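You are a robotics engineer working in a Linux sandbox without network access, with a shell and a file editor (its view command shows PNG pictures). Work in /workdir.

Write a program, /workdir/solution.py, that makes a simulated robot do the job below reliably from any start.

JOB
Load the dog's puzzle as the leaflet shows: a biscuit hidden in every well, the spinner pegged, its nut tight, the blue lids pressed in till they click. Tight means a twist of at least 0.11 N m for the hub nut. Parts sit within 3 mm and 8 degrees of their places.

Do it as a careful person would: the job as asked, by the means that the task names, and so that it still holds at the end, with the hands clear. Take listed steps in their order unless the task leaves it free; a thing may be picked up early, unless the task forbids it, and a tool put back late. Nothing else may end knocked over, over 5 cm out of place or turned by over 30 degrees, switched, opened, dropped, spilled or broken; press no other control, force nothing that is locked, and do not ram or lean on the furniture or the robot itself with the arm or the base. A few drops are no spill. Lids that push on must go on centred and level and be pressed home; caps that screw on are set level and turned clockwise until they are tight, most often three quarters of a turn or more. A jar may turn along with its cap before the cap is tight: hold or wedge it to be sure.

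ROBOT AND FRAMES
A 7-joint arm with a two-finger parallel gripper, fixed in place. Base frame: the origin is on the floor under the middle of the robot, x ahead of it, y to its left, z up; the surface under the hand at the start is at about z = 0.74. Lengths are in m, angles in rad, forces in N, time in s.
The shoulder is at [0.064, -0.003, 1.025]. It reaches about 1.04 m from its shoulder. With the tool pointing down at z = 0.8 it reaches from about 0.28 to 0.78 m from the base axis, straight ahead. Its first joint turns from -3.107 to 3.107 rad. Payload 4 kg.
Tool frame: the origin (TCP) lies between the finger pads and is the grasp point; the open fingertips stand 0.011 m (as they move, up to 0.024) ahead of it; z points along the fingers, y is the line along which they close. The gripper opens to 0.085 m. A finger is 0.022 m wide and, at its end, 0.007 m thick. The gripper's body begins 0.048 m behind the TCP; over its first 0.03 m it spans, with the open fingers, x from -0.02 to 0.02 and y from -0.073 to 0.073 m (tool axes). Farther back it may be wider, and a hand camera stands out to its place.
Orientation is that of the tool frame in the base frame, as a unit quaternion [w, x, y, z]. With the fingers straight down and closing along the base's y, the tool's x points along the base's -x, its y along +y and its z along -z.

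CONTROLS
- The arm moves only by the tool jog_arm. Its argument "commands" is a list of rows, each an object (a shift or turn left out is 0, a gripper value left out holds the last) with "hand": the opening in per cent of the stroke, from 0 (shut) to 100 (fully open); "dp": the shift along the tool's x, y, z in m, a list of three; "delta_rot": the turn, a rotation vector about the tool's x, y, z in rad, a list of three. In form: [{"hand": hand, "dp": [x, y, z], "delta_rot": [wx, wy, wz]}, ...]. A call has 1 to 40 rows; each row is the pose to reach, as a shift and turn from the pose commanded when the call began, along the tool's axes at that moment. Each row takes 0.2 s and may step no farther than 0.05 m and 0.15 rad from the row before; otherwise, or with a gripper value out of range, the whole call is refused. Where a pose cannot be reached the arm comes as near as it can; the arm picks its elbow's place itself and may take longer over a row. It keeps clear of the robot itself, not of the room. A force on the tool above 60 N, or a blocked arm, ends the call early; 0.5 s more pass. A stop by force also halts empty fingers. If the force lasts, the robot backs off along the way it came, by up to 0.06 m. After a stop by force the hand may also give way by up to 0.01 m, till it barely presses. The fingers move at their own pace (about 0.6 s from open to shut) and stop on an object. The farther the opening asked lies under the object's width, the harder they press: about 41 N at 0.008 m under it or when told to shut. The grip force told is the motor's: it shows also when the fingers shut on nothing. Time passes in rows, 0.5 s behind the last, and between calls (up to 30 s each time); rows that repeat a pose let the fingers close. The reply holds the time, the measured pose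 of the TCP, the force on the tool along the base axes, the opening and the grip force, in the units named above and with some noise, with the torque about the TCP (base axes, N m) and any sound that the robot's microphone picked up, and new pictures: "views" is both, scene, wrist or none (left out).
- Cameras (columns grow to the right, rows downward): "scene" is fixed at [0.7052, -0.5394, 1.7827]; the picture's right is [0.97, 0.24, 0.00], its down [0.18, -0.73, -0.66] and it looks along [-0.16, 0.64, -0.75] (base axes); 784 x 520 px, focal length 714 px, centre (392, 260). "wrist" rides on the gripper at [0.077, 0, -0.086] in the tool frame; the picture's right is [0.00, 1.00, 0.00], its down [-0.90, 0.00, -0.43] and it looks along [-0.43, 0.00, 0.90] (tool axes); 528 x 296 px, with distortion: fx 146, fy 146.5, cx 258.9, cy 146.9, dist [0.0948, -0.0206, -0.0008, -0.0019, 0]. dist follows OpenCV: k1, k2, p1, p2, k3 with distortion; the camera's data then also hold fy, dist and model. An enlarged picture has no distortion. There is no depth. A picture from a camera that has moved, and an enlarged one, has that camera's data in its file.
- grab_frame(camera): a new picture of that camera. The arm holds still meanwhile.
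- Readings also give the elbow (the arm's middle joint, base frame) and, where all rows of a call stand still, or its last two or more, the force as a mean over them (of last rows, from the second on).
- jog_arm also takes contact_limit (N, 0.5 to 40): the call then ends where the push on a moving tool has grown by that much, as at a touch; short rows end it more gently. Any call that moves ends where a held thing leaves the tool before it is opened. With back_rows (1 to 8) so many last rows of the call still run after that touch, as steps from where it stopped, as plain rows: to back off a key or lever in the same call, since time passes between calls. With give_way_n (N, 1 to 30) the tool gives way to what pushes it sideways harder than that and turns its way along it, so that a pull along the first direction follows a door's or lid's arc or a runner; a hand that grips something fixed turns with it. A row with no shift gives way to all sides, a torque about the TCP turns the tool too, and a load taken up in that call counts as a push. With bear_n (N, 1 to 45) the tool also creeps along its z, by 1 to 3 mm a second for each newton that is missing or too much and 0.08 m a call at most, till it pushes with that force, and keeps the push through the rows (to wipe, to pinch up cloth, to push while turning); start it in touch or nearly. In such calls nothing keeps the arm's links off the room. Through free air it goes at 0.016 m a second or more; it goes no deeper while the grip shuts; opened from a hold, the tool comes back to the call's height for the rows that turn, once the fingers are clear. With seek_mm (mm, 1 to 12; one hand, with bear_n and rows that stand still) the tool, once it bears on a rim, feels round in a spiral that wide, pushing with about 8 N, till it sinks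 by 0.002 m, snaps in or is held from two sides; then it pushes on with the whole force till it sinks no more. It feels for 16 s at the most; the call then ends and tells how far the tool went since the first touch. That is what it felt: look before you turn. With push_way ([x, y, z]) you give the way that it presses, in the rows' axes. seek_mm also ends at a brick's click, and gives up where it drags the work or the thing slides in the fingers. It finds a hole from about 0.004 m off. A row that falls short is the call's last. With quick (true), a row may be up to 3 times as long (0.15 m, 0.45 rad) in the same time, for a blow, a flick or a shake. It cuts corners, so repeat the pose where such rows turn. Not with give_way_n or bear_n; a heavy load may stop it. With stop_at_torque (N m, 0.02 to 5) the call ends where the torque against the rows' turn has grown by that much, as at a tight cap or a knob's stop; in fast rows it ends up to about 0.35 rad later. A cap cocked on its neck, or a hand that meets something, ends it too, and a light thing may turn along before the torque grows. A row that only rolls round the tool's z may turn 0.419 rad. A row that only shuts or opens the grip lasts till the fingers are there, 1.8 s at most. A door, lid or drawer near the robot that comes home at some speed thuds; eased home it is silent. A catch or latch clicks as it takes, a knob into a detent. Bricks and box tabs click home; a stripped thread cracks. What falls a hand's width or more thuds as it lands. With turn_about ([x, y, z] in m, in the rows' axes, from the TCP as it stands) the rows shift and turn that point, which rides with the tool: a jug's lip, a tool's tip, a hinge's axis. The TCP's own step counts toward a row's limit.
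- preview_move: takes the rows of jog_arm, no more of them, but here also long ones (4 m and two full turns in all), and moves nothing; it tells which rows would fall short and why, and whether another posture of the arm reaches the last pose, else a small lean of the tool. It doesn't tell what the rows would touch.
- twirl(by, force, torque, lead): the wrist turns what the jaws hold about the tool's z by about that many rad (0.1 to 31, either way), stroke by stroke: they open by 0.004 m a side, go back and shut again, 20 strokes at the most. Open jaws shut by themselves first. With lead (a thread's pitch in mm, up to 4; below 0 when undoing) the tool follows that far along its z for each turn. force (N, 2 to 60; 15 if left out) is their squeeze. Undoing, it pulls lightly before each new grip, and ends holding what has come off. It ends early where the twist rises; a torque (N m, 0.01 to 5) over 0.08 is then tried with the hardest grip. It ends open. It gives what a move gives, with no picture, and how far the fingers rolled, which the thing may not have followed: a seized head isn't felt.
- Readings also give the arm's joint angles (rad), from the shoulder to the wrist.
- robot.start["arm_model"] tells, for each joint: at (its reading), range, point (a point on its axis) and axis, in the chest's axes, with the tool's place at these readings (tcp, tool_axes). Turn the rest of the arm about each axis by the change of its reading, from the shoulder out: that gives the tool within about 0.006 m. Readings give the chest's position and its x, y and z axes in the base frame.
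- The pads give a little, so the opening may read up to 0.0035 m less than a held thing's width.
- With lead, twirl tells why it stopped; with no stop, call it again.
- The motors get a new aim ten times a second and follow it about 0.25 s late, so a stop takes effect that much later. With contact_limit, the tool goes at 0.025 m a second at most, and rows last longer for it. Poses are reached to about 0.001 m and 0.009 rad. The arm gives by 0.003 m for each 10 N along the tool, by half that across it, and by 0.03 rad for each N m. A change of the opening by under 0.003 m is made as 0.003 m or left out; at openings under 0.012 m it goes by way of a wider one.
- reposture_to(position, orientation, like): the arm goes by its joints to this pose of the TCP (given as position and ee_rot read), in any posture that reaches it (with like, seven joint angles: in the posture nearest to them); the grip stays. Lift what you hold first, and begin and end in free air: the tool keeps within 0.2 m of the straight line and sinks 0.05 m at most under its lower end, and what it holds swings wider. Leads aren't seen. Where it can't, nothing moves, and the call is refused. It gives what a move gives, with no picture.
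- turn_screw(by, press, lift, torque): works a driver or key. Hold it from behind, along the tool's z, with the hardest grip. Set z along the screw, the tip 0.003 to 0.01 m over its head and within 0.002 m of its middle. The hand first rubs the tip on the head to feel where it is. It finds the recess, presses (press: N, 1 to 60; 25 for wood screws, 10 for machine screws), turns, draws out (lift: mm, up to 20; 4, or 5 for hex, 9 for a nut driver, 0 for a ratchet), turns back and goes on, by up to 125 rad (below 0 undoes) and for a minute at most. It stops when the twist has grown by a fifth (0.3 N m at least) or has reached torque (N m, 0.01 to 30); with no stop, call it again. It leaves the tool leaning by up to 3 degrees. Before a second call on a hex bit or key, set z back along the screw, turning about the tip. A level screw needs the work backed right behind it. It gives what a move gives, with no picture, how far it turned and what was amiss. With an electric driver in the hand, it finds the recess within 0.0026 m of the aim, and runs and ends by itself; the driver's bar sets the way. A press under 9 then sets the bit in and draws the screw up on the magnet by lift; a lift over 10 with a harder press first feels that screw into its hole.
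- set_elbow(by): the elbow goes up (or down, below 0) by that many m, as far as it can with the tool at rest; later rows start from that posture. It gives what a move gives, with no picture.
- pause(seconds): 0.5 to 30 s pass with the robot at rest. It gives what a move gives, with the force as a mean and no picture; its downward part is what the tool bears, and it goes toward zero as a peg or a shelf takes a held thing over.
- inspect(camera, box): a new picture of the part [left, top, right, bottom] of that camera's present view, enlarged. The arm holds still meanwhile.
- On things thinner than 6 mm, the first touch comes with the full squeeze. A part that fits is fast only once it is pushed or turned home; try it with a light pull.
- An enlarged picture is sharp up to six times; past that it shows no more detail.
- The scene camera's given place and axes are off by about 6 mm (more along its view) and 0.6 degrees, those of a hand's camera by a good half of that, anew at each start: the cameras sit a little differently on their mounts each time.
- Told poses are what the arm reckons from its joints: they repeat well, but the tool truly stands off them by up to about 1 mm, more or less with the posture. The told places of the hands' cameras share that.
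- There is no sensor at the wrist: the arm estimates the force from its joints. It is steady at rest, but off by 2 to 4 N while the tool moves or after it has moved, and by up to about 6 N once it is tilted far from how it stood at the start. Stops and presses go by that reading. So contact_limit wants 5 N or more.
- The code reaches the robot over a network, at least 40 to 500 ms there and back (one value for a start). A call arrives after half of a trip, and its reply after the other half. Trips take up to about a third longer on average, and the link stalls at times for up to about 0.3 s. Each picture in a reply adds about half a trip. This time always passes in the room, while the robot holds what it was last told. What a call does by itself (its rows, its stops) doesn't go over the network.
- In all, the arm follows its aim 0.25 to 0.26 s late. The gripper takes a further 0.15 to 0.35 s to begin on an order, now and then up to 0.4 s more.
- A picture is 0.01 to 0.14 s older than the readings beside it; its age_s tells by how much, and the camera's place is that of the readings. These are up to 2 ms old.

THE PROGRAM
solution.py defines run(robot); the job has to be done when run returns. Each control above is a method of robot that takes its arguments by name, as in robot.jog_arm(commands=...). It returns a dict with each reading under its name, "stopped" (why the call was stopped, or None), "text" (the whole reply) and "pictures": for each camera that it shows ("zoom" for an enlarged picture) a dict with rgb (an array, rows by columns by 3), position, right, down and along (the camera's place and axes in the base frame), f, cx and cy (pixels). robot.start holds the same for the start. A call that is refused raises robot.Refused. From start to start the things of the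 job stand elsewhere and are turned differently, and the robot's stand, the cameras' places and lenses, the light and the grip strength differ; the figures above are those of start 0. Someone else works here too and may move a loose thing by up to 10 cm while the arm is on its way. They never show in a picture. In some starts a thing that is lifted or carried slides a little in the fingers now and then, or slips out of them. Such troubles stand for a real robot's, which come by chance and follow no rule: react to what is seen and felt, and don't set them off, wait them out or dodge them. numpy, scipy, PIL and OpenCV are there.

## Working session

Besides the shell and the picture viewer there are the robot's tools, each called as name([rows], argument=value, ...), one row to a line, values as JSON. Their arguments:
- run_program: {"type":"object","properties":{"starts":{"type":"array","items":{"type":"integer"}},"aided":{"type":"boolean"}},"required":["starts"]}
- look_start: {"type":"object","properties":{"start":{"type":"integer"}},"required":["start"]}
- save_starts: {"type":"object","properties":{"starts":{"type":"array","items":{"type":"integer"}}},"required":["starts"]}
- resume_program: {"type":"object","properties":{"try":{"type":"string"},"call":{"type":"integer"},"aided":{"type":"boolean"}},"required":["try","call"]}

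Start 0 reads:
time_s: 0.0
position: [0.2776, 0.3667, 1.0722]
ee_rot: [0.0, 0.002, 1.0, 0.001]
force: [0.0, 0.0, 0.0]
torque: [0.0, 0.0, 0.0]
finger_gap: 0.0852
gripper_force: 0.0
joint angles: [0.97, 0.281, -0.084, 1.443, 0.024, 1.417, 2.084]
elbow: [0.1298, 0.0928, 1.4291]
chest position: [-0.0001, -0.0002, 1.0247]
chest axes: [[1.0, -0.0002, 0.0], [0.0002, 1.0, 0.0], [0.0, 0.0, 1.0]]
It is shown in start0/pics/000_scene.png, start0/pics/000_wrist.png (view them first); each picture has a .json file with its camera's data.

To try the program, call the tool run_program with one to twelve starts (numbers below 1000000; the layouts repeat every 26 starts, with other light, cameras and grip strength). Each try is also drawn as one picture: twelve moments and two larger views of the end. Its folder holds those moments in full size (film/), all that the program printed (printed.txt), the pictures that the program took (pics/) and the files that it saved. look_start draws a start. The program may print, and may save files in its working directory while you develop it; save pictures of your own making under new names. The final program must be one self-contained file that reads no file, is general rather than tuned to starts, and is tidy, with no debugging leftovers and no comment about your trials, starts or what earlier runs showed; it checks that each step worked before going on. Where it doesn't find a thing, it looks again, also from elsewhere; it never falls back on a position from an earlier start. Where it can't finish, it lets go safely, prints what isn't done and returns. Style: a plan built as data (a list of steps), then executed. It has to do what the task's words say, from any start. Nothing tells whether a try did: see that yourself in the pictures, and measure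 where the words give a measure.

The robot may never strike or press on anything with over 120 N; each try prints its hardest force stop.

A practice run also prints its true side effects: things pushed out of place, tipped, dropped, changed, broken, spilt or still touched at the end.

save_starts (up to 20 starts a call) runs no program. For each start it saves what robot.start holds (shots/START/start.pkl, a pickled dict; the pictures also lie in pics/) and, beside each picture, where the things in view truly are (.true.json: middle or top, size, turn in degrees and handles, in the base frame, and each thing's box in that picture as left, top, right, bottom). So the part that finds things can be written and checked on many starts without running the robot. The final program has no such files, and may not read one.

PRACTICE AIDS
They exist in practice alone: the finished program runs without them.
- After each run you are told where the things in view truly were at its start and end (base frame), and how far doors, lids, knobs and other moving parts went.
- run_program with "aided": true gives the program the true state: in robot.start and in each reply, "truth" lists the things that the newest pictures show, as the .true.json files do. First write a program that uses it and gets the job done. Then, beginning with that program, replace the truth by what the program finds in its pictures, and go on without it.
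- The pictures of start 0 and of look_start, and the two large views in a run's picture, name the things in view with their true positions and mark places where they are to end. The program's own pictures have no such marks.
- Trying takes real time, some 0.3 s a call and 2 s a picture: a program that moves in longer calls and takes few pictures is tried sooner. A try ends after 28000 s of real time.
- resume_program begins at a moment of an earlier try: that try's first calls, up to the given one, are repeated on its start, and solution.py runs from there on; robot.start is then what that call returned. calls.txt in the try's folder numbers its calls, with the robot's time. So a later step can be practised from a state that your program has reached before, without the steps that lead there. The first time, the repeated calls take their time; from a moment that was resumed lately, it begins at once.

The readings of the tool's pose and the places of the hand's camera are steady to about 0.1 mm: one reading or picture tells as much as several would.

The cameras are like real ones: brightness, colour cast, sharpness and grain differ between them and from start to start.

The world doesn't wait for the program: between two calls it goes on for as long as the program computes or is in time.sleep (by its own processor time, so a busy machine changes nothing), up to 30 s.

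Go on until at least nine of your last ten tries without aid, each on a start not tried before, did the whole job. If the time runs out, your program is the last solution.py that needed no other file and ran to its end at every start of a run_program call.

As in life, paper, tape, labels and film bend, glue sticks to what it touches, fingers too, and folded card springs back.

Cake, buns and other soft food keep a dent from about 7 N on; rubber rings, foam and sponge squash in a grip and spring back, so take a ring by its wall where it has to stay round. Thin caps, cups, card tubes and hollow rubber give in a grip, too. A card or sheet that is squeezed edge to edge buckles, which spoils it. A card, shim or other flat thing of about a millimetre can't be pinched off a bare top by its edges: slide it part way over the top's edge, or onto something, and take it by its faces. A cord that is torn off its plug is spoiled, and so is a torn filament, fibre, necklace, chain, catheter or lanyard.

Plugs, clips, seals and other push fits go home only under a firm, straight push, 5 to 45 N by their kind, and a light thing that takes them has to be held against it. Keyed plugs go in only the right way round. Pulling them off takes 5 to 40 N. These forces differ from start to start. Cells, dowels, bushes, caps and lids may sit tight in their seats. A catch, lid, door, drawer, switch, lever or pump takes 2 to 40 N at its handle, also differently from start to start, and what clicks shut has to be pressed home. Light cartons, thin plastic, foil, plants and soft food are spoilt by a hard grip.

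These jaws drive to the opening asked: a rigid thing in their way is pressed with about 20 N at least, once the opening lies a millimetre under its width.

```bash
cd /workdir; ls -laR . | head -50; cat start0/pics/*.json; nproc; free -g; python3 -c "import cv2, scipy, numpy; print(cv2.__version__, scipy.__version__, numpy.__version__)"
```

```text
.:
total 16
drwxr-xr-x  4 agent agent 4096 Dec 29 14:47 .
drwxr-xr-x 22 root  root  4096 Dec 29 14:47 ..
drwxr-xr-x  2 agent agent 4096 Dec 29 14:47 pics
drwxr-xr-x  3 agent agent 4096 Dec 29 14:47 start0

./pics:
total 8
drwxr-xr-x 2 agent agent 4096 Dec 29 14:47 .
drwxr-xr-x 4 agent agent 4096 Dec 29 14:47 ..

./start0:
total 12
drwxr-xr-x 3 agent agent 4096 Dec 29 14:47 .
drwxr-xr-x 4 agent agent 4096 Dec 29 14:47 ..
drwxr-xr-x 2 agent agent 4096 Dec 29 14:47 pics

./start0/pics:
total 864
drwxr-xr-x 2 agent agent   4096 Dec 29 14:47 .
drwxr-xr-x 3 agent agent   4096 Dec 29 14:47 ..
-rw-r--r-- 1 agent agent    198 Jan  1  1970 000_scene.json
-rw-r--r-- 1 agent agent 611760 Jan  1  1970 000_scene.png
-rw-r--r-- 1 agent agent    274 Jan  1  1970 000_wrist.json
-rw-r--r-- 1 agent agent 253843 Jan  1  1970 000_wrist.png
{"position": [0.7052, -0.5394, 1.7827], "right": [0.9711, 0.2385, 0.0], "down": [0.1785, -0.7267, -0.6634], "along": [-0.1582, 0.6442, -0.7483], "f": 714.3, "cx": 392.0, "cy": 260.0, "age_s": 0.131}{"position": [0.2018, 0.367, 1.1596], "right": [0.0028, 1.0, 0.0026], "down": [0.9025, -0.0036, 0.4307], "along": [0.4307, 0.0011, -0.9025], "f": 146.0, "cx": 258.9, "cy": 146.9, "fy": 146.5, "dist": [0.0948, -0.0206, -0.0008, -0.0019, 0], "model": "radial", "age_s": 0.136}2
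               total        used        free      shared  buff/cache   available
Mem:               3           0           3           0           0           3
Swap:              0           0           0
4.12.0 1.16.1 2.3.5
```

View /workdir/start0/pics/000_scene.png

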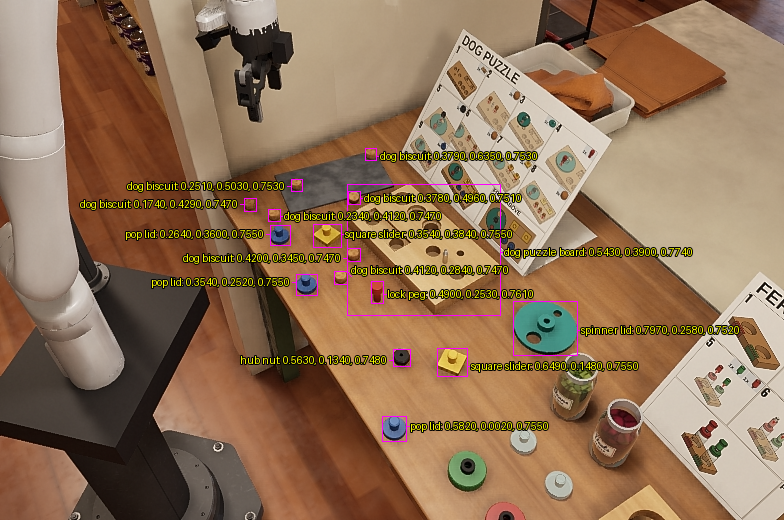

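View /workdir/start0/pics/000_wrist.png

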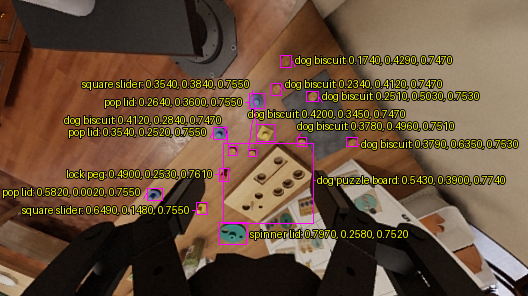

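save_starts(starts=[0,1,2,3,4,5,6,7,8,9,10,11,12])

```text
shots/0: start.pkl, pics/000_scene.true.json, pics/000_wrist.true.json
shots/1: start.pkl, pics/000_scene.true.json, pics/000_wrist.true.json
shots/2: start.pkl, pics/000_scene.true.json, pics/000_wrist.true.json
shots/3: start.pkl, pics/000_scene.true.json, pics/000_wrist.true.json
shots/4: start.pkl, pics/000_scene.true.json, pics/000_wrist.true.json
shots/5: start.pkl, pics/000_scene.true.json, pics/000_wrist.true.json
shots/6: start.pkl, pics/000_scene.true.json, pics/000_wrist.true.json
shots/7: start.pkl, pics/000_scene.true.json, pics/000_wrist.true.json
shots/8: start.pkl, pics/000_scene.true.json, pics/000_wrist.true.json
shots/9: start.pkl, pics/000_scene.true.json, pics/000_wrist.true.json
shots/10: start.pkl, pics/000_scene.true.json, pics/000_wrist.true.json
shots/11: start.pkl, pics/000_scene.true.json, pics/000_wrist.true.json
shots/12: start.pkl, pics/000_scene.true.json, pics/000_wrist.true.json
```

look_start(start=1)

```text
time_s: 0.0
position: [0.4503, 0.3301, 1.0423]
ee_rot: [0.001, -0.001, 1.0, 0.0]
force: [0.0, 0.0, 0.0]
torque: [0.0, 0.0, 0.0]
finger_gap: 0.0853
gripper_force: 0.1
joint angles: [0.641, 0.497, -0.105, 1.213, 0.052, 1.431, 2.405]
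elbow: [0.2241, 0.1151, 1.3949]
chest position: [0.0001, 0.0, 1.0249]
chest axes: [[1.0, 0.0, 0.0], [0.0, 1.0, 0.0], [0.0, 0.0, 1.0]]
pictures: runs/002_start1/pics/000_scene.png, runs/002_start1/pics/000_wrist.png
```

```bash
cd /workdir; cat shots/0/pics/000_scene.true.json; echo; python3 -c "
import pickle
s=pickle.load(open('shots/0/start.pkl','rb'))
for k,v in s.items():
    if k=='pictures':
        for c,p in v.items(): print(c,{kk:(vv if kk!='rgb' else vv.shape) for kk,vv in p.items()})
    else: print(k,v)
"
```

```text
{"time_s": 0.0, "things": [{"name": "dog puzzle board", "centre": [0.543, 0.39, 0.774], "size": [0.28, 0.156, 0.068], "yaw": 140.0, "tilt": 0, "foot_top_z": [0.74, 0.809], "box": [347, 184, 500, 315]}, {"name": "dog biscuit", "centre": [0.174, 0.429, 0.747], "size": [0.024, 0.024, 0.015], "yaw": 36.0, "tilt": 0, "foot_top_z": [0.74, 0.755], "box": [244, 198, 256, 211]}, {"name": "dog biscuit", "centre": [0.412, 0.284, 0.747], "size": [0.024, 0.024, 0.015], "yaw": 138.0, "tilt": 0, "foot_top_z": [0.74, 0.755], "box": [334, 271, 347, 284]}, {"name": "dog biscuit", "centre": [0.378, 0.496, 0.751], "size": [0.024, 0.024, 0.015], "yaw": -134.0, "tilt": 21, "foot_top_z": [0.739, 0.763], "box": [348, 191, 360, 204]}, {"name": "dog biscuit", "centre": [0.234, 0.412, 0.747], "size": [0.024, 0.024, 0.015], "yaw": 149.0, "tilt": 0, "foot_top_z": [0.74, 0.755], "box": [268, 209, 280, 221]}, {"name": "dog biscuit", "centre": [0.251, 0.503, 0.753], "size": [0.024, 0.024, 0.015], "yaw": 18.0, "tilt": 0, "foot_top_z": [0.746, 0.761], "box": [291, 179, 302, 191]}, {"name": "dog biscuit", "centre": [0.379, 0.635, 0.753], "size": [0.024, 0.024, 0.015], "yaw": 10.0, "tilt": 0, "foot_top_z": [0.746, 0.761], "box": [365, 148, 376, 160]}, {"name": "dog biscuit", "centre":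 [0.42, 0.345, 0.747], "size": [0.024, 0.024, 0.015], "yaw": -129.0, "tilt": 0, "foot_top_z": [0.74, 0.755], "box": [347, 248, 360, 261]}, {"name": "spinner lid", "centre": [0.797, 0.258, 0.752], "size": [0.112, 0.112, 0.025], "yaw": 150.0, "tilt": 0, "foot_top_z": [0.74, 0.765], "box": [513, 301, 577, 355]}, {"name": "lock peg", "centre": [0.49, 0.253, 0.761], "size": [0.021, 0.021, 0.043], "yaw": -168.0, "tilt": 0, "foot_top_z": [0.74, 0.783], "box": [371, 281, 383, 303]}, {"name": "square slider", "centre": [0.354, 0.384, 0.755], "size": [0.04, 0.04, 0.031], "yaw": -117.0, "tilt": 0, "foot_top_z": [0.74, 0.771], "box": [313, 224, 341, 247]}, {"name": "square slider", "centre": [0.649, 0.148, 0.755], "size": [0.04, 0.04, 0.031], "yaw": 168.0, "tilt": 0, "foot_top_z": [0.74, 0.771], "box": [437, 348, 467, 376]}, {"name": "hub nut", "centre": [0.563, 0.134, 0.748], "size": [0.03, 0.03, 0.017], "yaw": -145.0, "tilt": 0, "foot_top_z": [0.74, 0.757], "box": [393, 349, 410, 366]}, {"name": "pop lid", "centre": [0.354, 0.252, 0.755], "size": [0.038, 0.038, 0.031], "yaw": -84.0, "tilt": 0, "foot_top_z": [0.74, 0.771], "box": [296, 274, 317, 295]}, {"name": "pop lid", "centre": [0.264, 0.36, 0.755], "size": [0.038, 0.038, 0.031], "yaw": 42.0, "tilt": 0, "foot_top_z": [0.74, 0.771], "box": [270, 225, 290, 245]}, {"name": "pop lid", "centre": [0.582, 0.002, 0.755], "size": [0.038, 0.038, 0.031], "yaw": -130.0, "tilt": 0, "foot_top_z": [0.74, 0.771], "box": [382, 416, 406, 441]}]}
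stopped None
text time_s: 0.0
position: [0.2776, 0.3667, 1.0722]
ee_rot: [0.0, 0.002, 1.0, 0.001]
force: [0.0, 0.0, 0.0]
torque: [0.0, 0.0, 0.0]
finger_gap: 0.0852
gripper_force: 0.0
joint angles: [0.97, 0.281, -0.084, 1.443, 0.024, 1.417, 2.084]
elbow: [0.1298, 0.0928, 1.4291]
chest position: [-0.0001, -0.0002, 1.0247]
chest axes: [[1.0, -0.0002, 0.0], [0.0002, 1.0, 0.0], [0.0, 0.0, 1.0]]
time_s 0.0
position [0.2776, 0.3667, 1.0722]
ee_rot [0.0, 0.002, 1.0, 0.001]
force [0.0, 0.0, 0.0]
torque [0.0, 0.0, 0.0]
finger_gap 0.0852
gripper_force 0.0
joint angles [0.97, 0.281, -0.084, 1.443, 0.024, 1.417, 2.084]
elbow [0.1298, 0.0928, 1.4291]
chest position [-0.0001, -0.0002, 1.0247]
chest axes [[1.0, -0.0002, 0.0], [0.0002, 1.0, 0.0], [0.0, 0.0, 1.0]]
scene {'position': array([ 0.7052, -0.5394,  1.7827]), 'right': array([0.9711, 0.2385, 0.    ]), 'down': array([ 0.1785, -0.7267, -0.6634]), 'along': array([-0.1582,  0.6442, -0.7483]), 'f': 714.3, 'cx': 392.0, 'cy': 260.0, 'age_s': 0.131, 'rgb': (520, 784, 3)}
wrist {'position': array([0.2018, 0.367 , 1.1596]), 'right': array([0.0028, 1.    , 0.0026]), 'down': array([ 0.9025, -0.0036,  0.4307]), 'along': array([ 0.4307,  0.0011, -0.9025]), 'f': 146.0, 'cx': 258.9, 'cy': 146.9, 'fy': 146.5, 'dist': array([ 0.0948, -0.0206, -0.0008, -0.0019,  0.    ]), 'model': 'radial', 'age_s': 0.136, 'rgb': (296, 528, 3)}
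arm_model {'at': [0.97093, 0.281, -0.08412, 1.44269, 0.02356, 1.41756, 2.08305], 'range': [[-3.05433, 3.05433], [-2.19911, 2.19911], [-3.05433, 3.05433], [0.03491, 2.53073], [-3.05433, 3.05433], [-2.04204, 2.04204], [-3.05433, 3.05433]], 'point': [[0.06, 0.0, -0.1284], [0.0644, -0.003, 0.0], [0.1026, 0.0415, 0.2021], [0.13, 0.0928, 0.4044], [0.226, 0.2753, 0.373], [0.2775, 0.3664, 0.357], [0.2775, 0.3668, 0.1896]], 'axis': [[0.0, 0.0, 1.0], [-0.8254, 0.5645, 0.0], [-0.1565, -0.2289, -0.9608], [-0.8681, 0.4959, 0.0233], [-0.4872, -0.8601, 0.1512], [-0.8701, 0.4929, 0.0], [-0.0008, -0.0013, 1.0]], 'slides': [False, False, False, False, False, False, False], 'tcp': [0.2776, 0.3669, 0.0475], 'tool_axes': [[-1.0, 0.0031, -0.0008], [0.0031, 1.0, 0.0013], [0.0008, 0.0013, -1.0]]}
```

View /workdir/runs/002_start1/pics/000_scene.png

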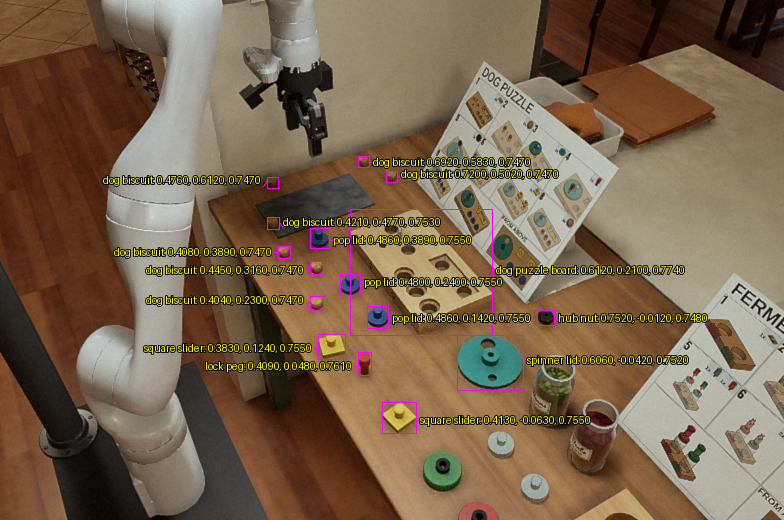

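View /workdir/shots/0/pics/000_scene.png

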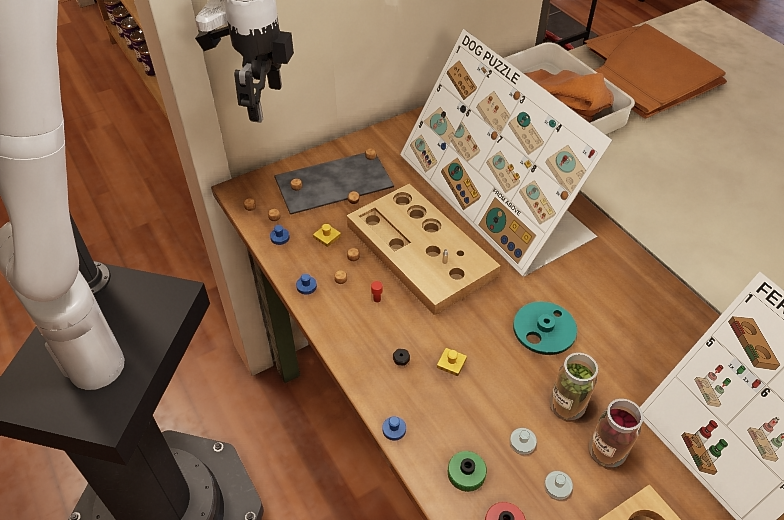

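save_starts(starts=[13,14,15,16,17,18,19,20,21,22,23,24,25])

```text
shots/13: start.pkl, pics/000_scene.true.json, pics/000_wrist.true.json
shots/14: start.pkl, pics/000_scene.true.json, pics/000_wrist.true.json
shots/15: start.pkl, pics/000_scene.true.json, pics/000_wrist.true.json
shots/16: start.pkl, pics/000_scene.true.json, pics/000_wrist.true.json
shots/17: start.pkl, pics/000_scene.true.json, pics/000_wrist.true.json
shots/18: start.pkl, pics/000_scene.true.json, pics/000_wrist.true.json
shots/19: start.pkl, pics/000_scene.true.json, pics/000_wrist.true.json
shots/20: start.pkl, pics/000_scene.true.json, pics/000_wrist.true.json
shots/21: start.pkl, pics/000_scene.true.json, pics/000_wrist.true.json
shots/22: start.pkl, pics/000_scene.true.json, pics/000_wrist.true.json
shots/23: start.pkl, pics/000_scene.true.json, pics/000_wrist.true.json
shots/24: start.pkl, pics/000_scene.true.json, pics/000_wrist.true.json
shots/25: start.pkl, pics/000_scene.true.json, pics/000_wrist.true.json
```

```bash
cd /workdir; cat > solution.py <<'E'
import numpy as np, cv2
def run(robot):
    for i,b in enumerate([[395,25,625,285],[430,25,560,111],[400,85,530,171],[490,95,620,181],[430,150,560,236],[455,190,585,276],[340,175,510,320],[500,290,590,365],[350,270,480,385]]):
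        r=robot.inspect(camera='scene',box=b)
        p=r['pictures']['zoom']
        print({k:(v if k!='rgb' else v.shape) for k,v in p.items()})
    print(r['text'])
    r=robot.inspect(camera='wrist',box=[200,120,330,250])
    p=r['pictures']['zoom']
    print({k:(v if k!='rgb' else v.shape) for k,v in p.items()})
    print(r.keys())
    print(dir(robot))
E
```

```text
(no output)
```

run_program(starts=[0], aided=true)

```text
start 0: the program ran to its end; ended at 1 s after 10 calls; force stops 0; side effects: none; picture: runs/004_start0/film.png
truly, at the start (base frame, m): dog puzzle board middle [0.543, 0.39, 0.774], turned 140.0 degrees; dog biscuit middle [0.174, 0.429, 0.747], turned 36.0 degrees; dog biscuit middle [0.412, 0.284, 0.747], turned 138.0 degrees; dog biscuit middle [0.378, 0.496, 0.751], turned -134.0 degrees; dog biscuit middle [0.234, 0.412, 0.747], turned 149.0 degrees; dog biscuit middle [0.251, 0.503, 0.753], turned 18.0 degrees; dog biscuit middle [0.379, 0.635, 0.753], turned 10.0 degrees; dog biscuit middle [0.42, 0.345, 0.747], turned -129.0 degrees; spinner lid middle [0.797, 0.258, 0.752], turned 150.0 degrees; lock peg middle [0.49, 0.253, 0.761], turned -168.0 degrees; square slider middle [0.354, 0.384, 0.755], turned -117.0 degrees; square slider middle [0.649, 0.148, 0.755], turned 168.0 degrees; hub nut middle [0.563, 0.134, 0.748], turned -145.0 degrees; pop lid middle [0.354, 0.252, 0.755], turned -84.0 degrees; pop lid middle [0.264, 0.36, 0.755], turned 42.0 degrees; pop lid middle [0.582, 0.002, 0.755], turned -130.0 degrees
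truly, at the end (base frame, m): dog puzzle board middle [0.543, 0.39, 0.774], turned 140.0 degrees; dog biscuit middle [0.174, 0.429, 0.747], turned 36.0 degrees; dog biscuit middle [0.412, 0.284, 0.747], turned 138.0 degrees; dog biscuit middle [0.378, 0.496, 0.751], turned -134.0 degrees; dog biscuit middle [0.234, 0.412, 0.747], turned 149.0 degrees; dog biscuit middle [0.251, 0.503, 0.753], turned 18.0 degrees; dog biscuit middle [0.379, 0.635, 0.753], turned 10.0 degrees; dog biscuit middle [0.42, 0.345, 0.747], turned -129.0 degrees; spinner lid middle [0.797, 0.258, 0.752], turned 150.0 degrees; lock peg middle [0.49, 0.253, 0.761], turned -168.0 degrees; square slider middle [0.354, 0.384, 0.755], turned -117.0 degrees; square slider middle [0.649, 0.148, 0.755], turned 168.0 degrees; hub nut middle [0.563, 0.134, 0.748], turned -145.0 degrees; pop lid middle [0.354, 0.252, 0.755], turned -84.0 degrees; pop lid middle [0.264, 0.36, 0.755], turned 42.0 degrees; pop lid middle [0.582, 0.002, 0.755], turned -130.0 degrees
0.6442, -0.7483]), 'f': 4308.0, 'cx': -48.2, 'cy': 1056.1, 'age_s': 0.121, 'rgb': (520, 784, 3)}
{'position': array([ 0.7052, -0.5394,  1.7827]), 'right': array([0.9711, 0.2385, 0.    ]), 'down': array([ 0.1785, -0.7267, -0.6634]), 'along': array([-0.1582,  0.6442, -0.7483]), 'f': 4308.0, 'cx': -591.0, 'cy': 995.8, 'age_s': 0.131, 'rgb': (520, 784, 3)}
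{'position': array([ 0.7052, -0.5394,  1.7827]), 'right': array([0.9711, 0.2385, 0.    ]), 'down': array([ 0.1785, -0.7267, -0.6634]), 'along': array([-0.1582,  0.6442, -0.7483]), 'f': 4308.0, 'cx': -229.2, 'cy': 664.1, 'age_s': 0.108, 'rgb': (520, 784, 3)}
{'position': array([ 0.7052, -0.5394,  1.7827]), 'right': array([0.9711, 0.2385, 0.    ]), 'down': array([ 0.1785, -0.7267, -0.6634]), 'along': array([-0.1582,  0.6442, -0.7483]), 'f': 4308.0, 'cx': -379.9, 'cy': 422.8, 'age_s': 0.118, 'rgb': (520, 784, 3)}
{'position': array([ 0.7052, -0.5394,  1.7827]), 'right': array([0.9711, 0.2385, 0.    ]), 'down': array([ 0.1785, -0.7267, -0.6634]), 'along': array([-0.1582,  0.6442, -0.7483]), 'f': 2561.8, 'cx': 273.7, 'cy': 304.8, 'age_s': 0.128, 'rgb': (520, 784, 3)}
{'position': array([ 0.7052, -0.5394,  1.7827]), 'right': array([0.9711, 0.2385, 0.    ]), 'down': array([ 0.1785, -0.7267, -0.6634]), 'along': array([-0.1582,  0.6442, -0.7483]), 'f': 4952.8, 'cx': -668.8, 'cy': -208.0, 'age_s': 0.138, 'rgb': (520, 784, 3)}
{'position': array([ 0.7052, -0.5394,  1.7827]), 'right': array([0.9711, 0.2385, 0.    ]), 'down': array([ 0.1785, -0.7267, -0.6634]), 'along': array([-0.1582,  0.6442, -0.7483]), 'f': 3230.1, 'cx': 288.0, 'cy': -45.2, 'age_s': 0.125, 'rgb': (520, 784, 3)}
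4.52 times; it has an f, cx and cy of its own
{'position': array([0.2017, 0.3671, 1.1596]), 'right': array([0.0025, 1.    , 0.0026]), 'down': array([ 0.9025, -0.0033,  0.4306]), 'along': array([ 0.4306,  0.0012, -0.9025]), 'f': 343.9, 'cx': 249.8, 'cy': 62.8, 'age_s': 0.117, 'rgb': (296, 528, 3)}
dict_keys(['stopped', 'text', '2.36 times; it has an f, cx and cy of its own', 'truth', 'pictures'])
['Refused', '__class__', '__delattr__', '__dict__', '__dir__', '__doc__', '__eq__', '__firstlineno__', '__format__', '__ge__', '__getattr__', '__getattribute__', '__getstate__', '__gt__', '__hash__', '__init__', '__init_subclass__', '__le__', '__lt__', '__module__', '__ne__', '__new__', '__reduce__', '__reduce_ex__', '__repr__', '__setattr__', '__sizeof__', '__static_attributes__', '__str__', '__subclasshook__', '__weakref__', '_answer', '_n', 'start']
```

```bash
cd /workdir; ls -R runs/004_start0; cat runs/004_start0/calls.txt; python3 -c "
import cv2,numpy as np
ims=[cv2.imread(f'shots/{i}/pics/000_scene.png') for i in range(26)]
ims=[cv2.putText(cv2.resize(m,(523,347),interpolation=cv2.INTER_AREA),str(i),(5,25),0,0.9,(0,255,255),2) for i,m in enumerate(ims)]+[np.zeros((347,523,3),np.uint8)]
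for k in range(3):
    cv2.imwrite(f'pics/m{k}.png',np.vstack([np.hstack(ims[k*9+r*3:k*9+r*3+3]) for r in range(3)]))
"
```

```text
runs/004_start0:
calls.txt
film
film.png
pics
printed.txt
solution.py

runs/004_start0/film:
00_0s.png
01_0s.png
02_0s.png
03_0s.png
04_0s.png
05_0s.png
06_1s.png
07_1s.png
08_1s.png
09_1s.png
10_1s.png
11_1s.png

runs/004_start0/pics:
000_scene.json
000_scene.png
000_wrist.json
000_wrist.png
001_zoom.json
001_zoom.png
002_zoom.json
002_zoom.png
003_zoom.json
003_zoom.png
004_zoom.json
004_zoom.png
005_zoom.json
005_zoom.png
006_zoom.json
006_zoom.png
007_zoom.json
007_zoom.png
008_zoom.json
008_zoom.png
009_zoom.json
009_zoom.png
010_zoom.json
010_zoom.png
1 0.1 s inspect
2 0.2 s inspect
3 0.3 s inspect
4 0.4 s inspect
5 0.5 s inspect
6 0.6 s inspect
7 0.7 s inspect
8 0.8 s inspect
9 1.0 s inspect
10 1.1 s inspect
```

View /workdir/pics/m0.png

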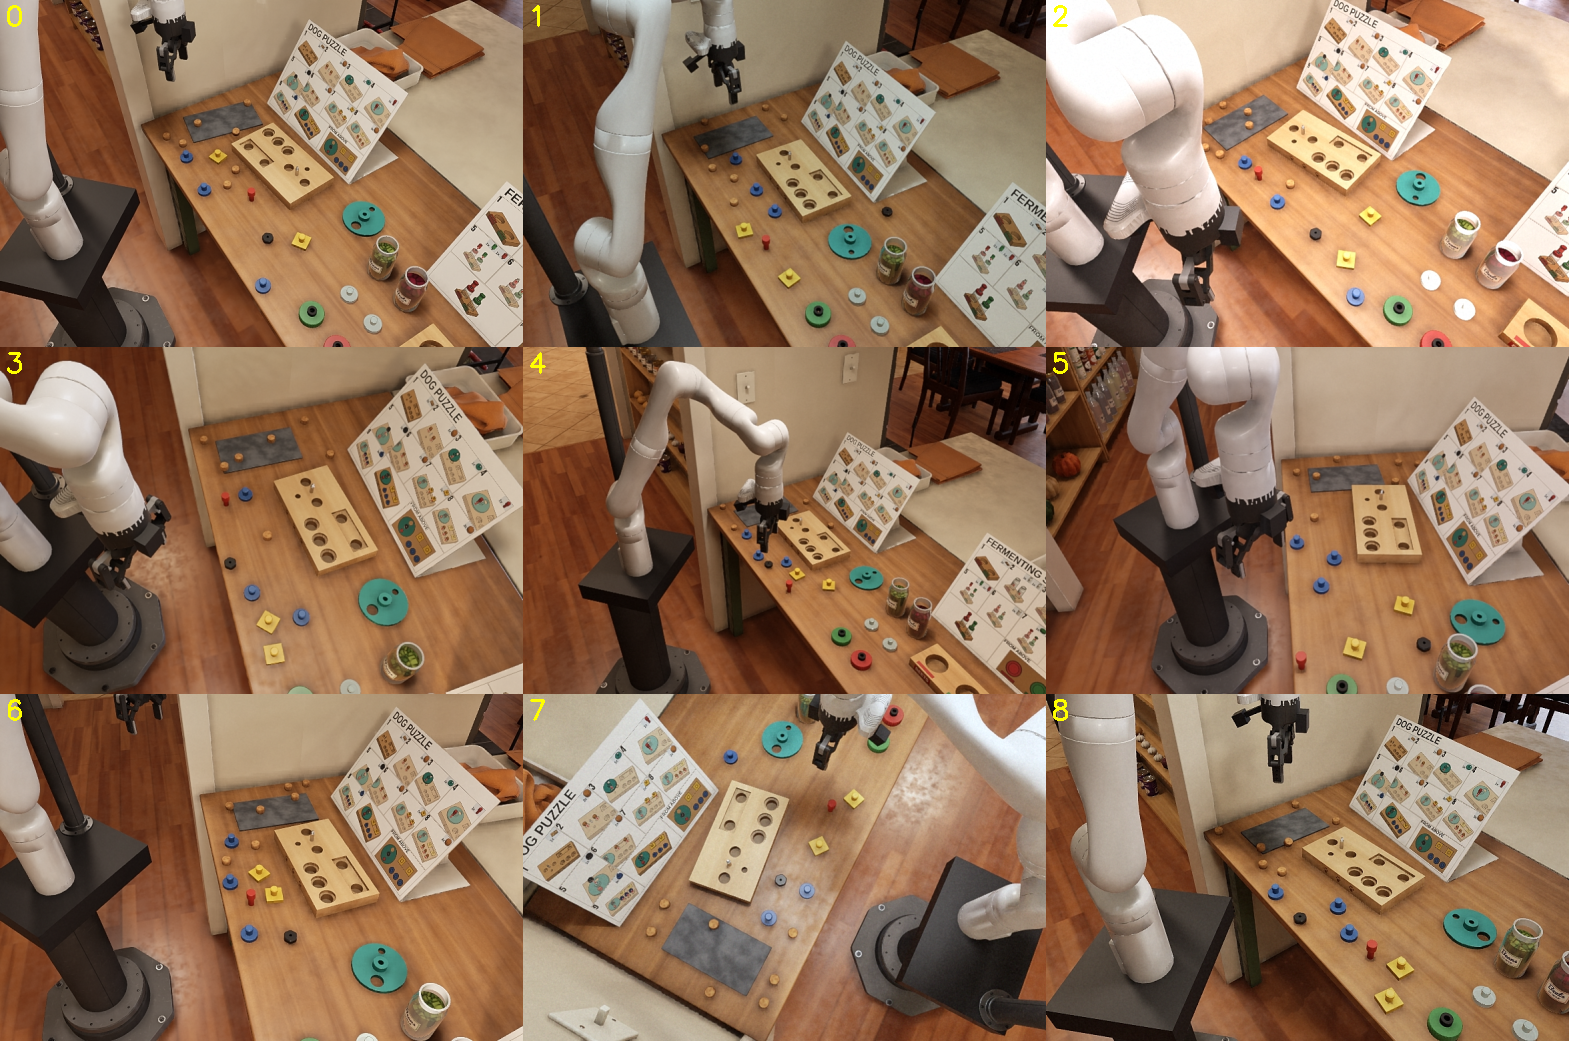

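View /workdir/pics/m1.png

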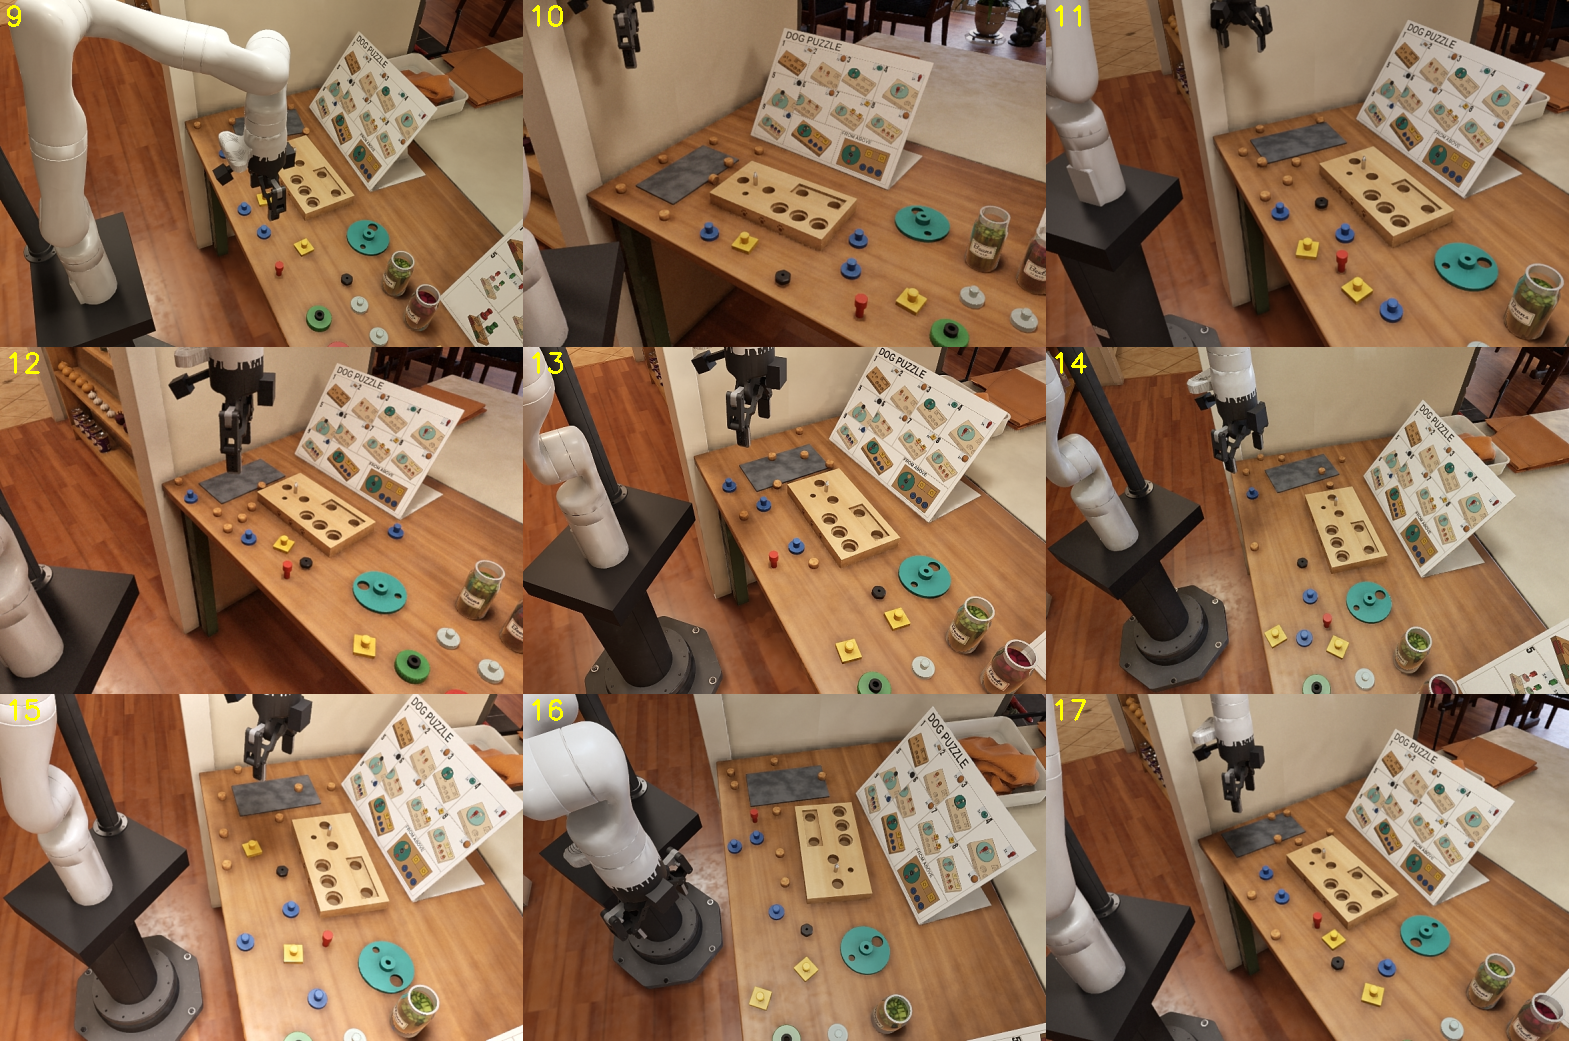

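View /workdir/pics/m2.png

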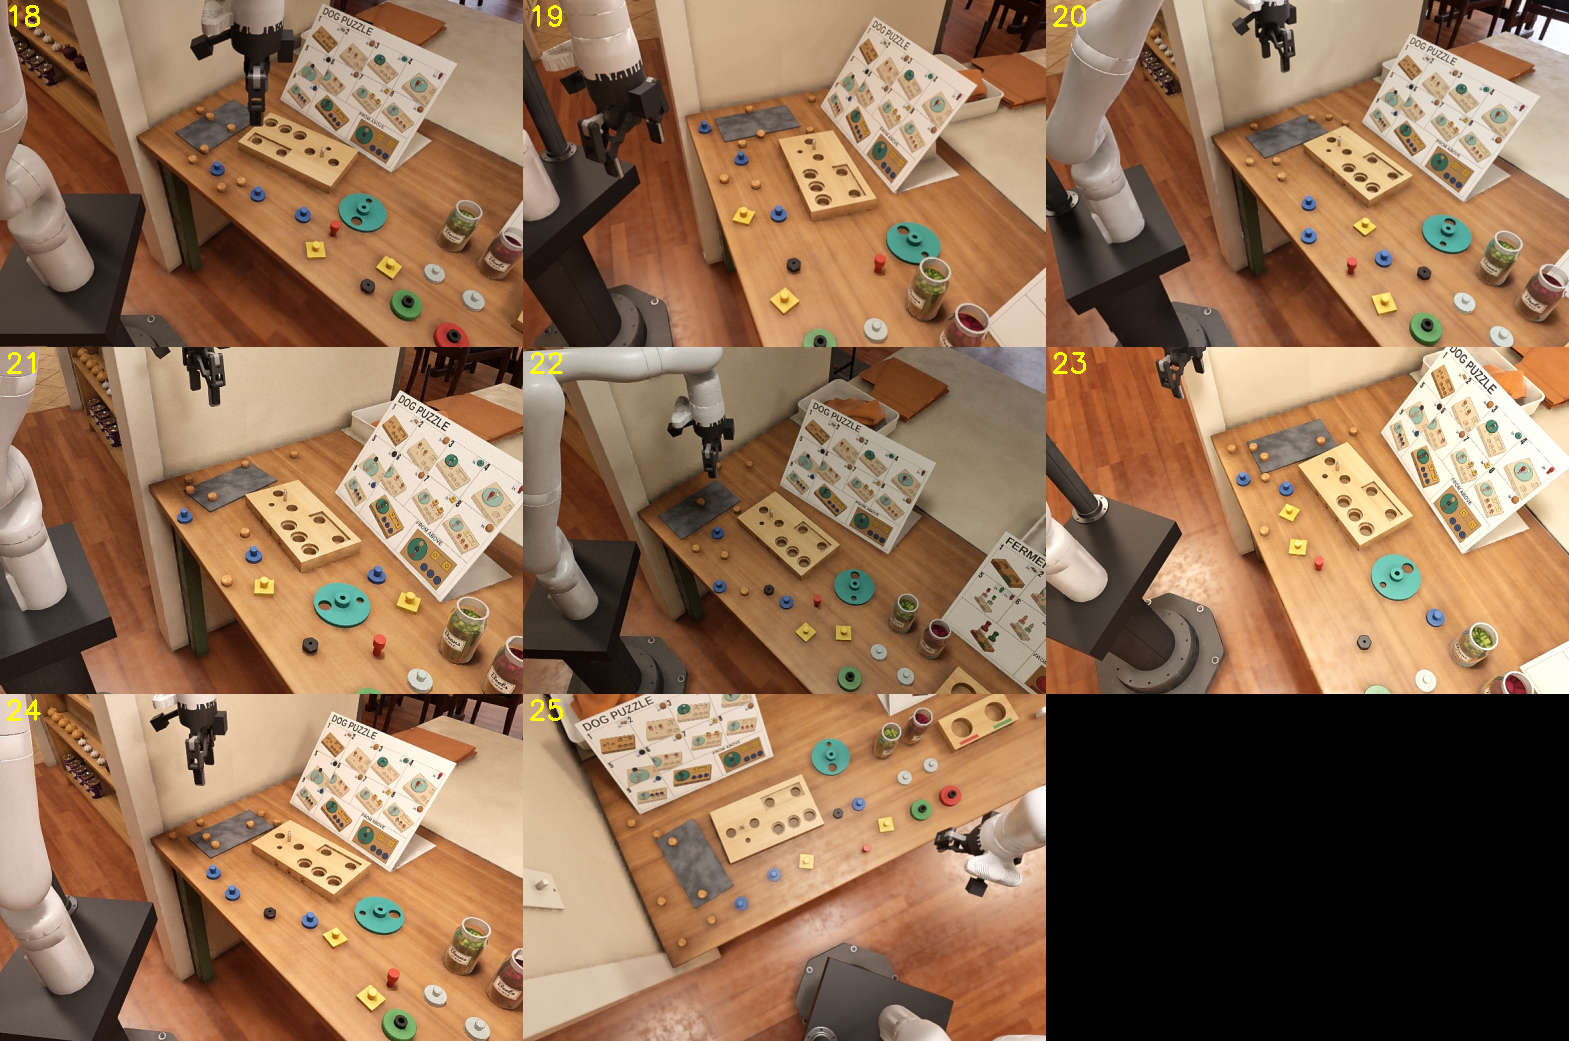

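```bash
cd /workdir; python3 -c "
import cv2,numpy as np
ims=[cv2.imread(f'runs/004_start0/pics/{i:03d}_zoom.png') for i in range(1,10)]
cv2.imwrite('pics/z1.png',np.vstack([np.hstack(ims[1:3]),np.hstack(ims[3:5])]))
cv2.imwrite('pics/z2.png',np.vstack([np.hstack(ims[5:7]),np.hstack(ims[7:9])]))
"
```

```text
(no output)
```

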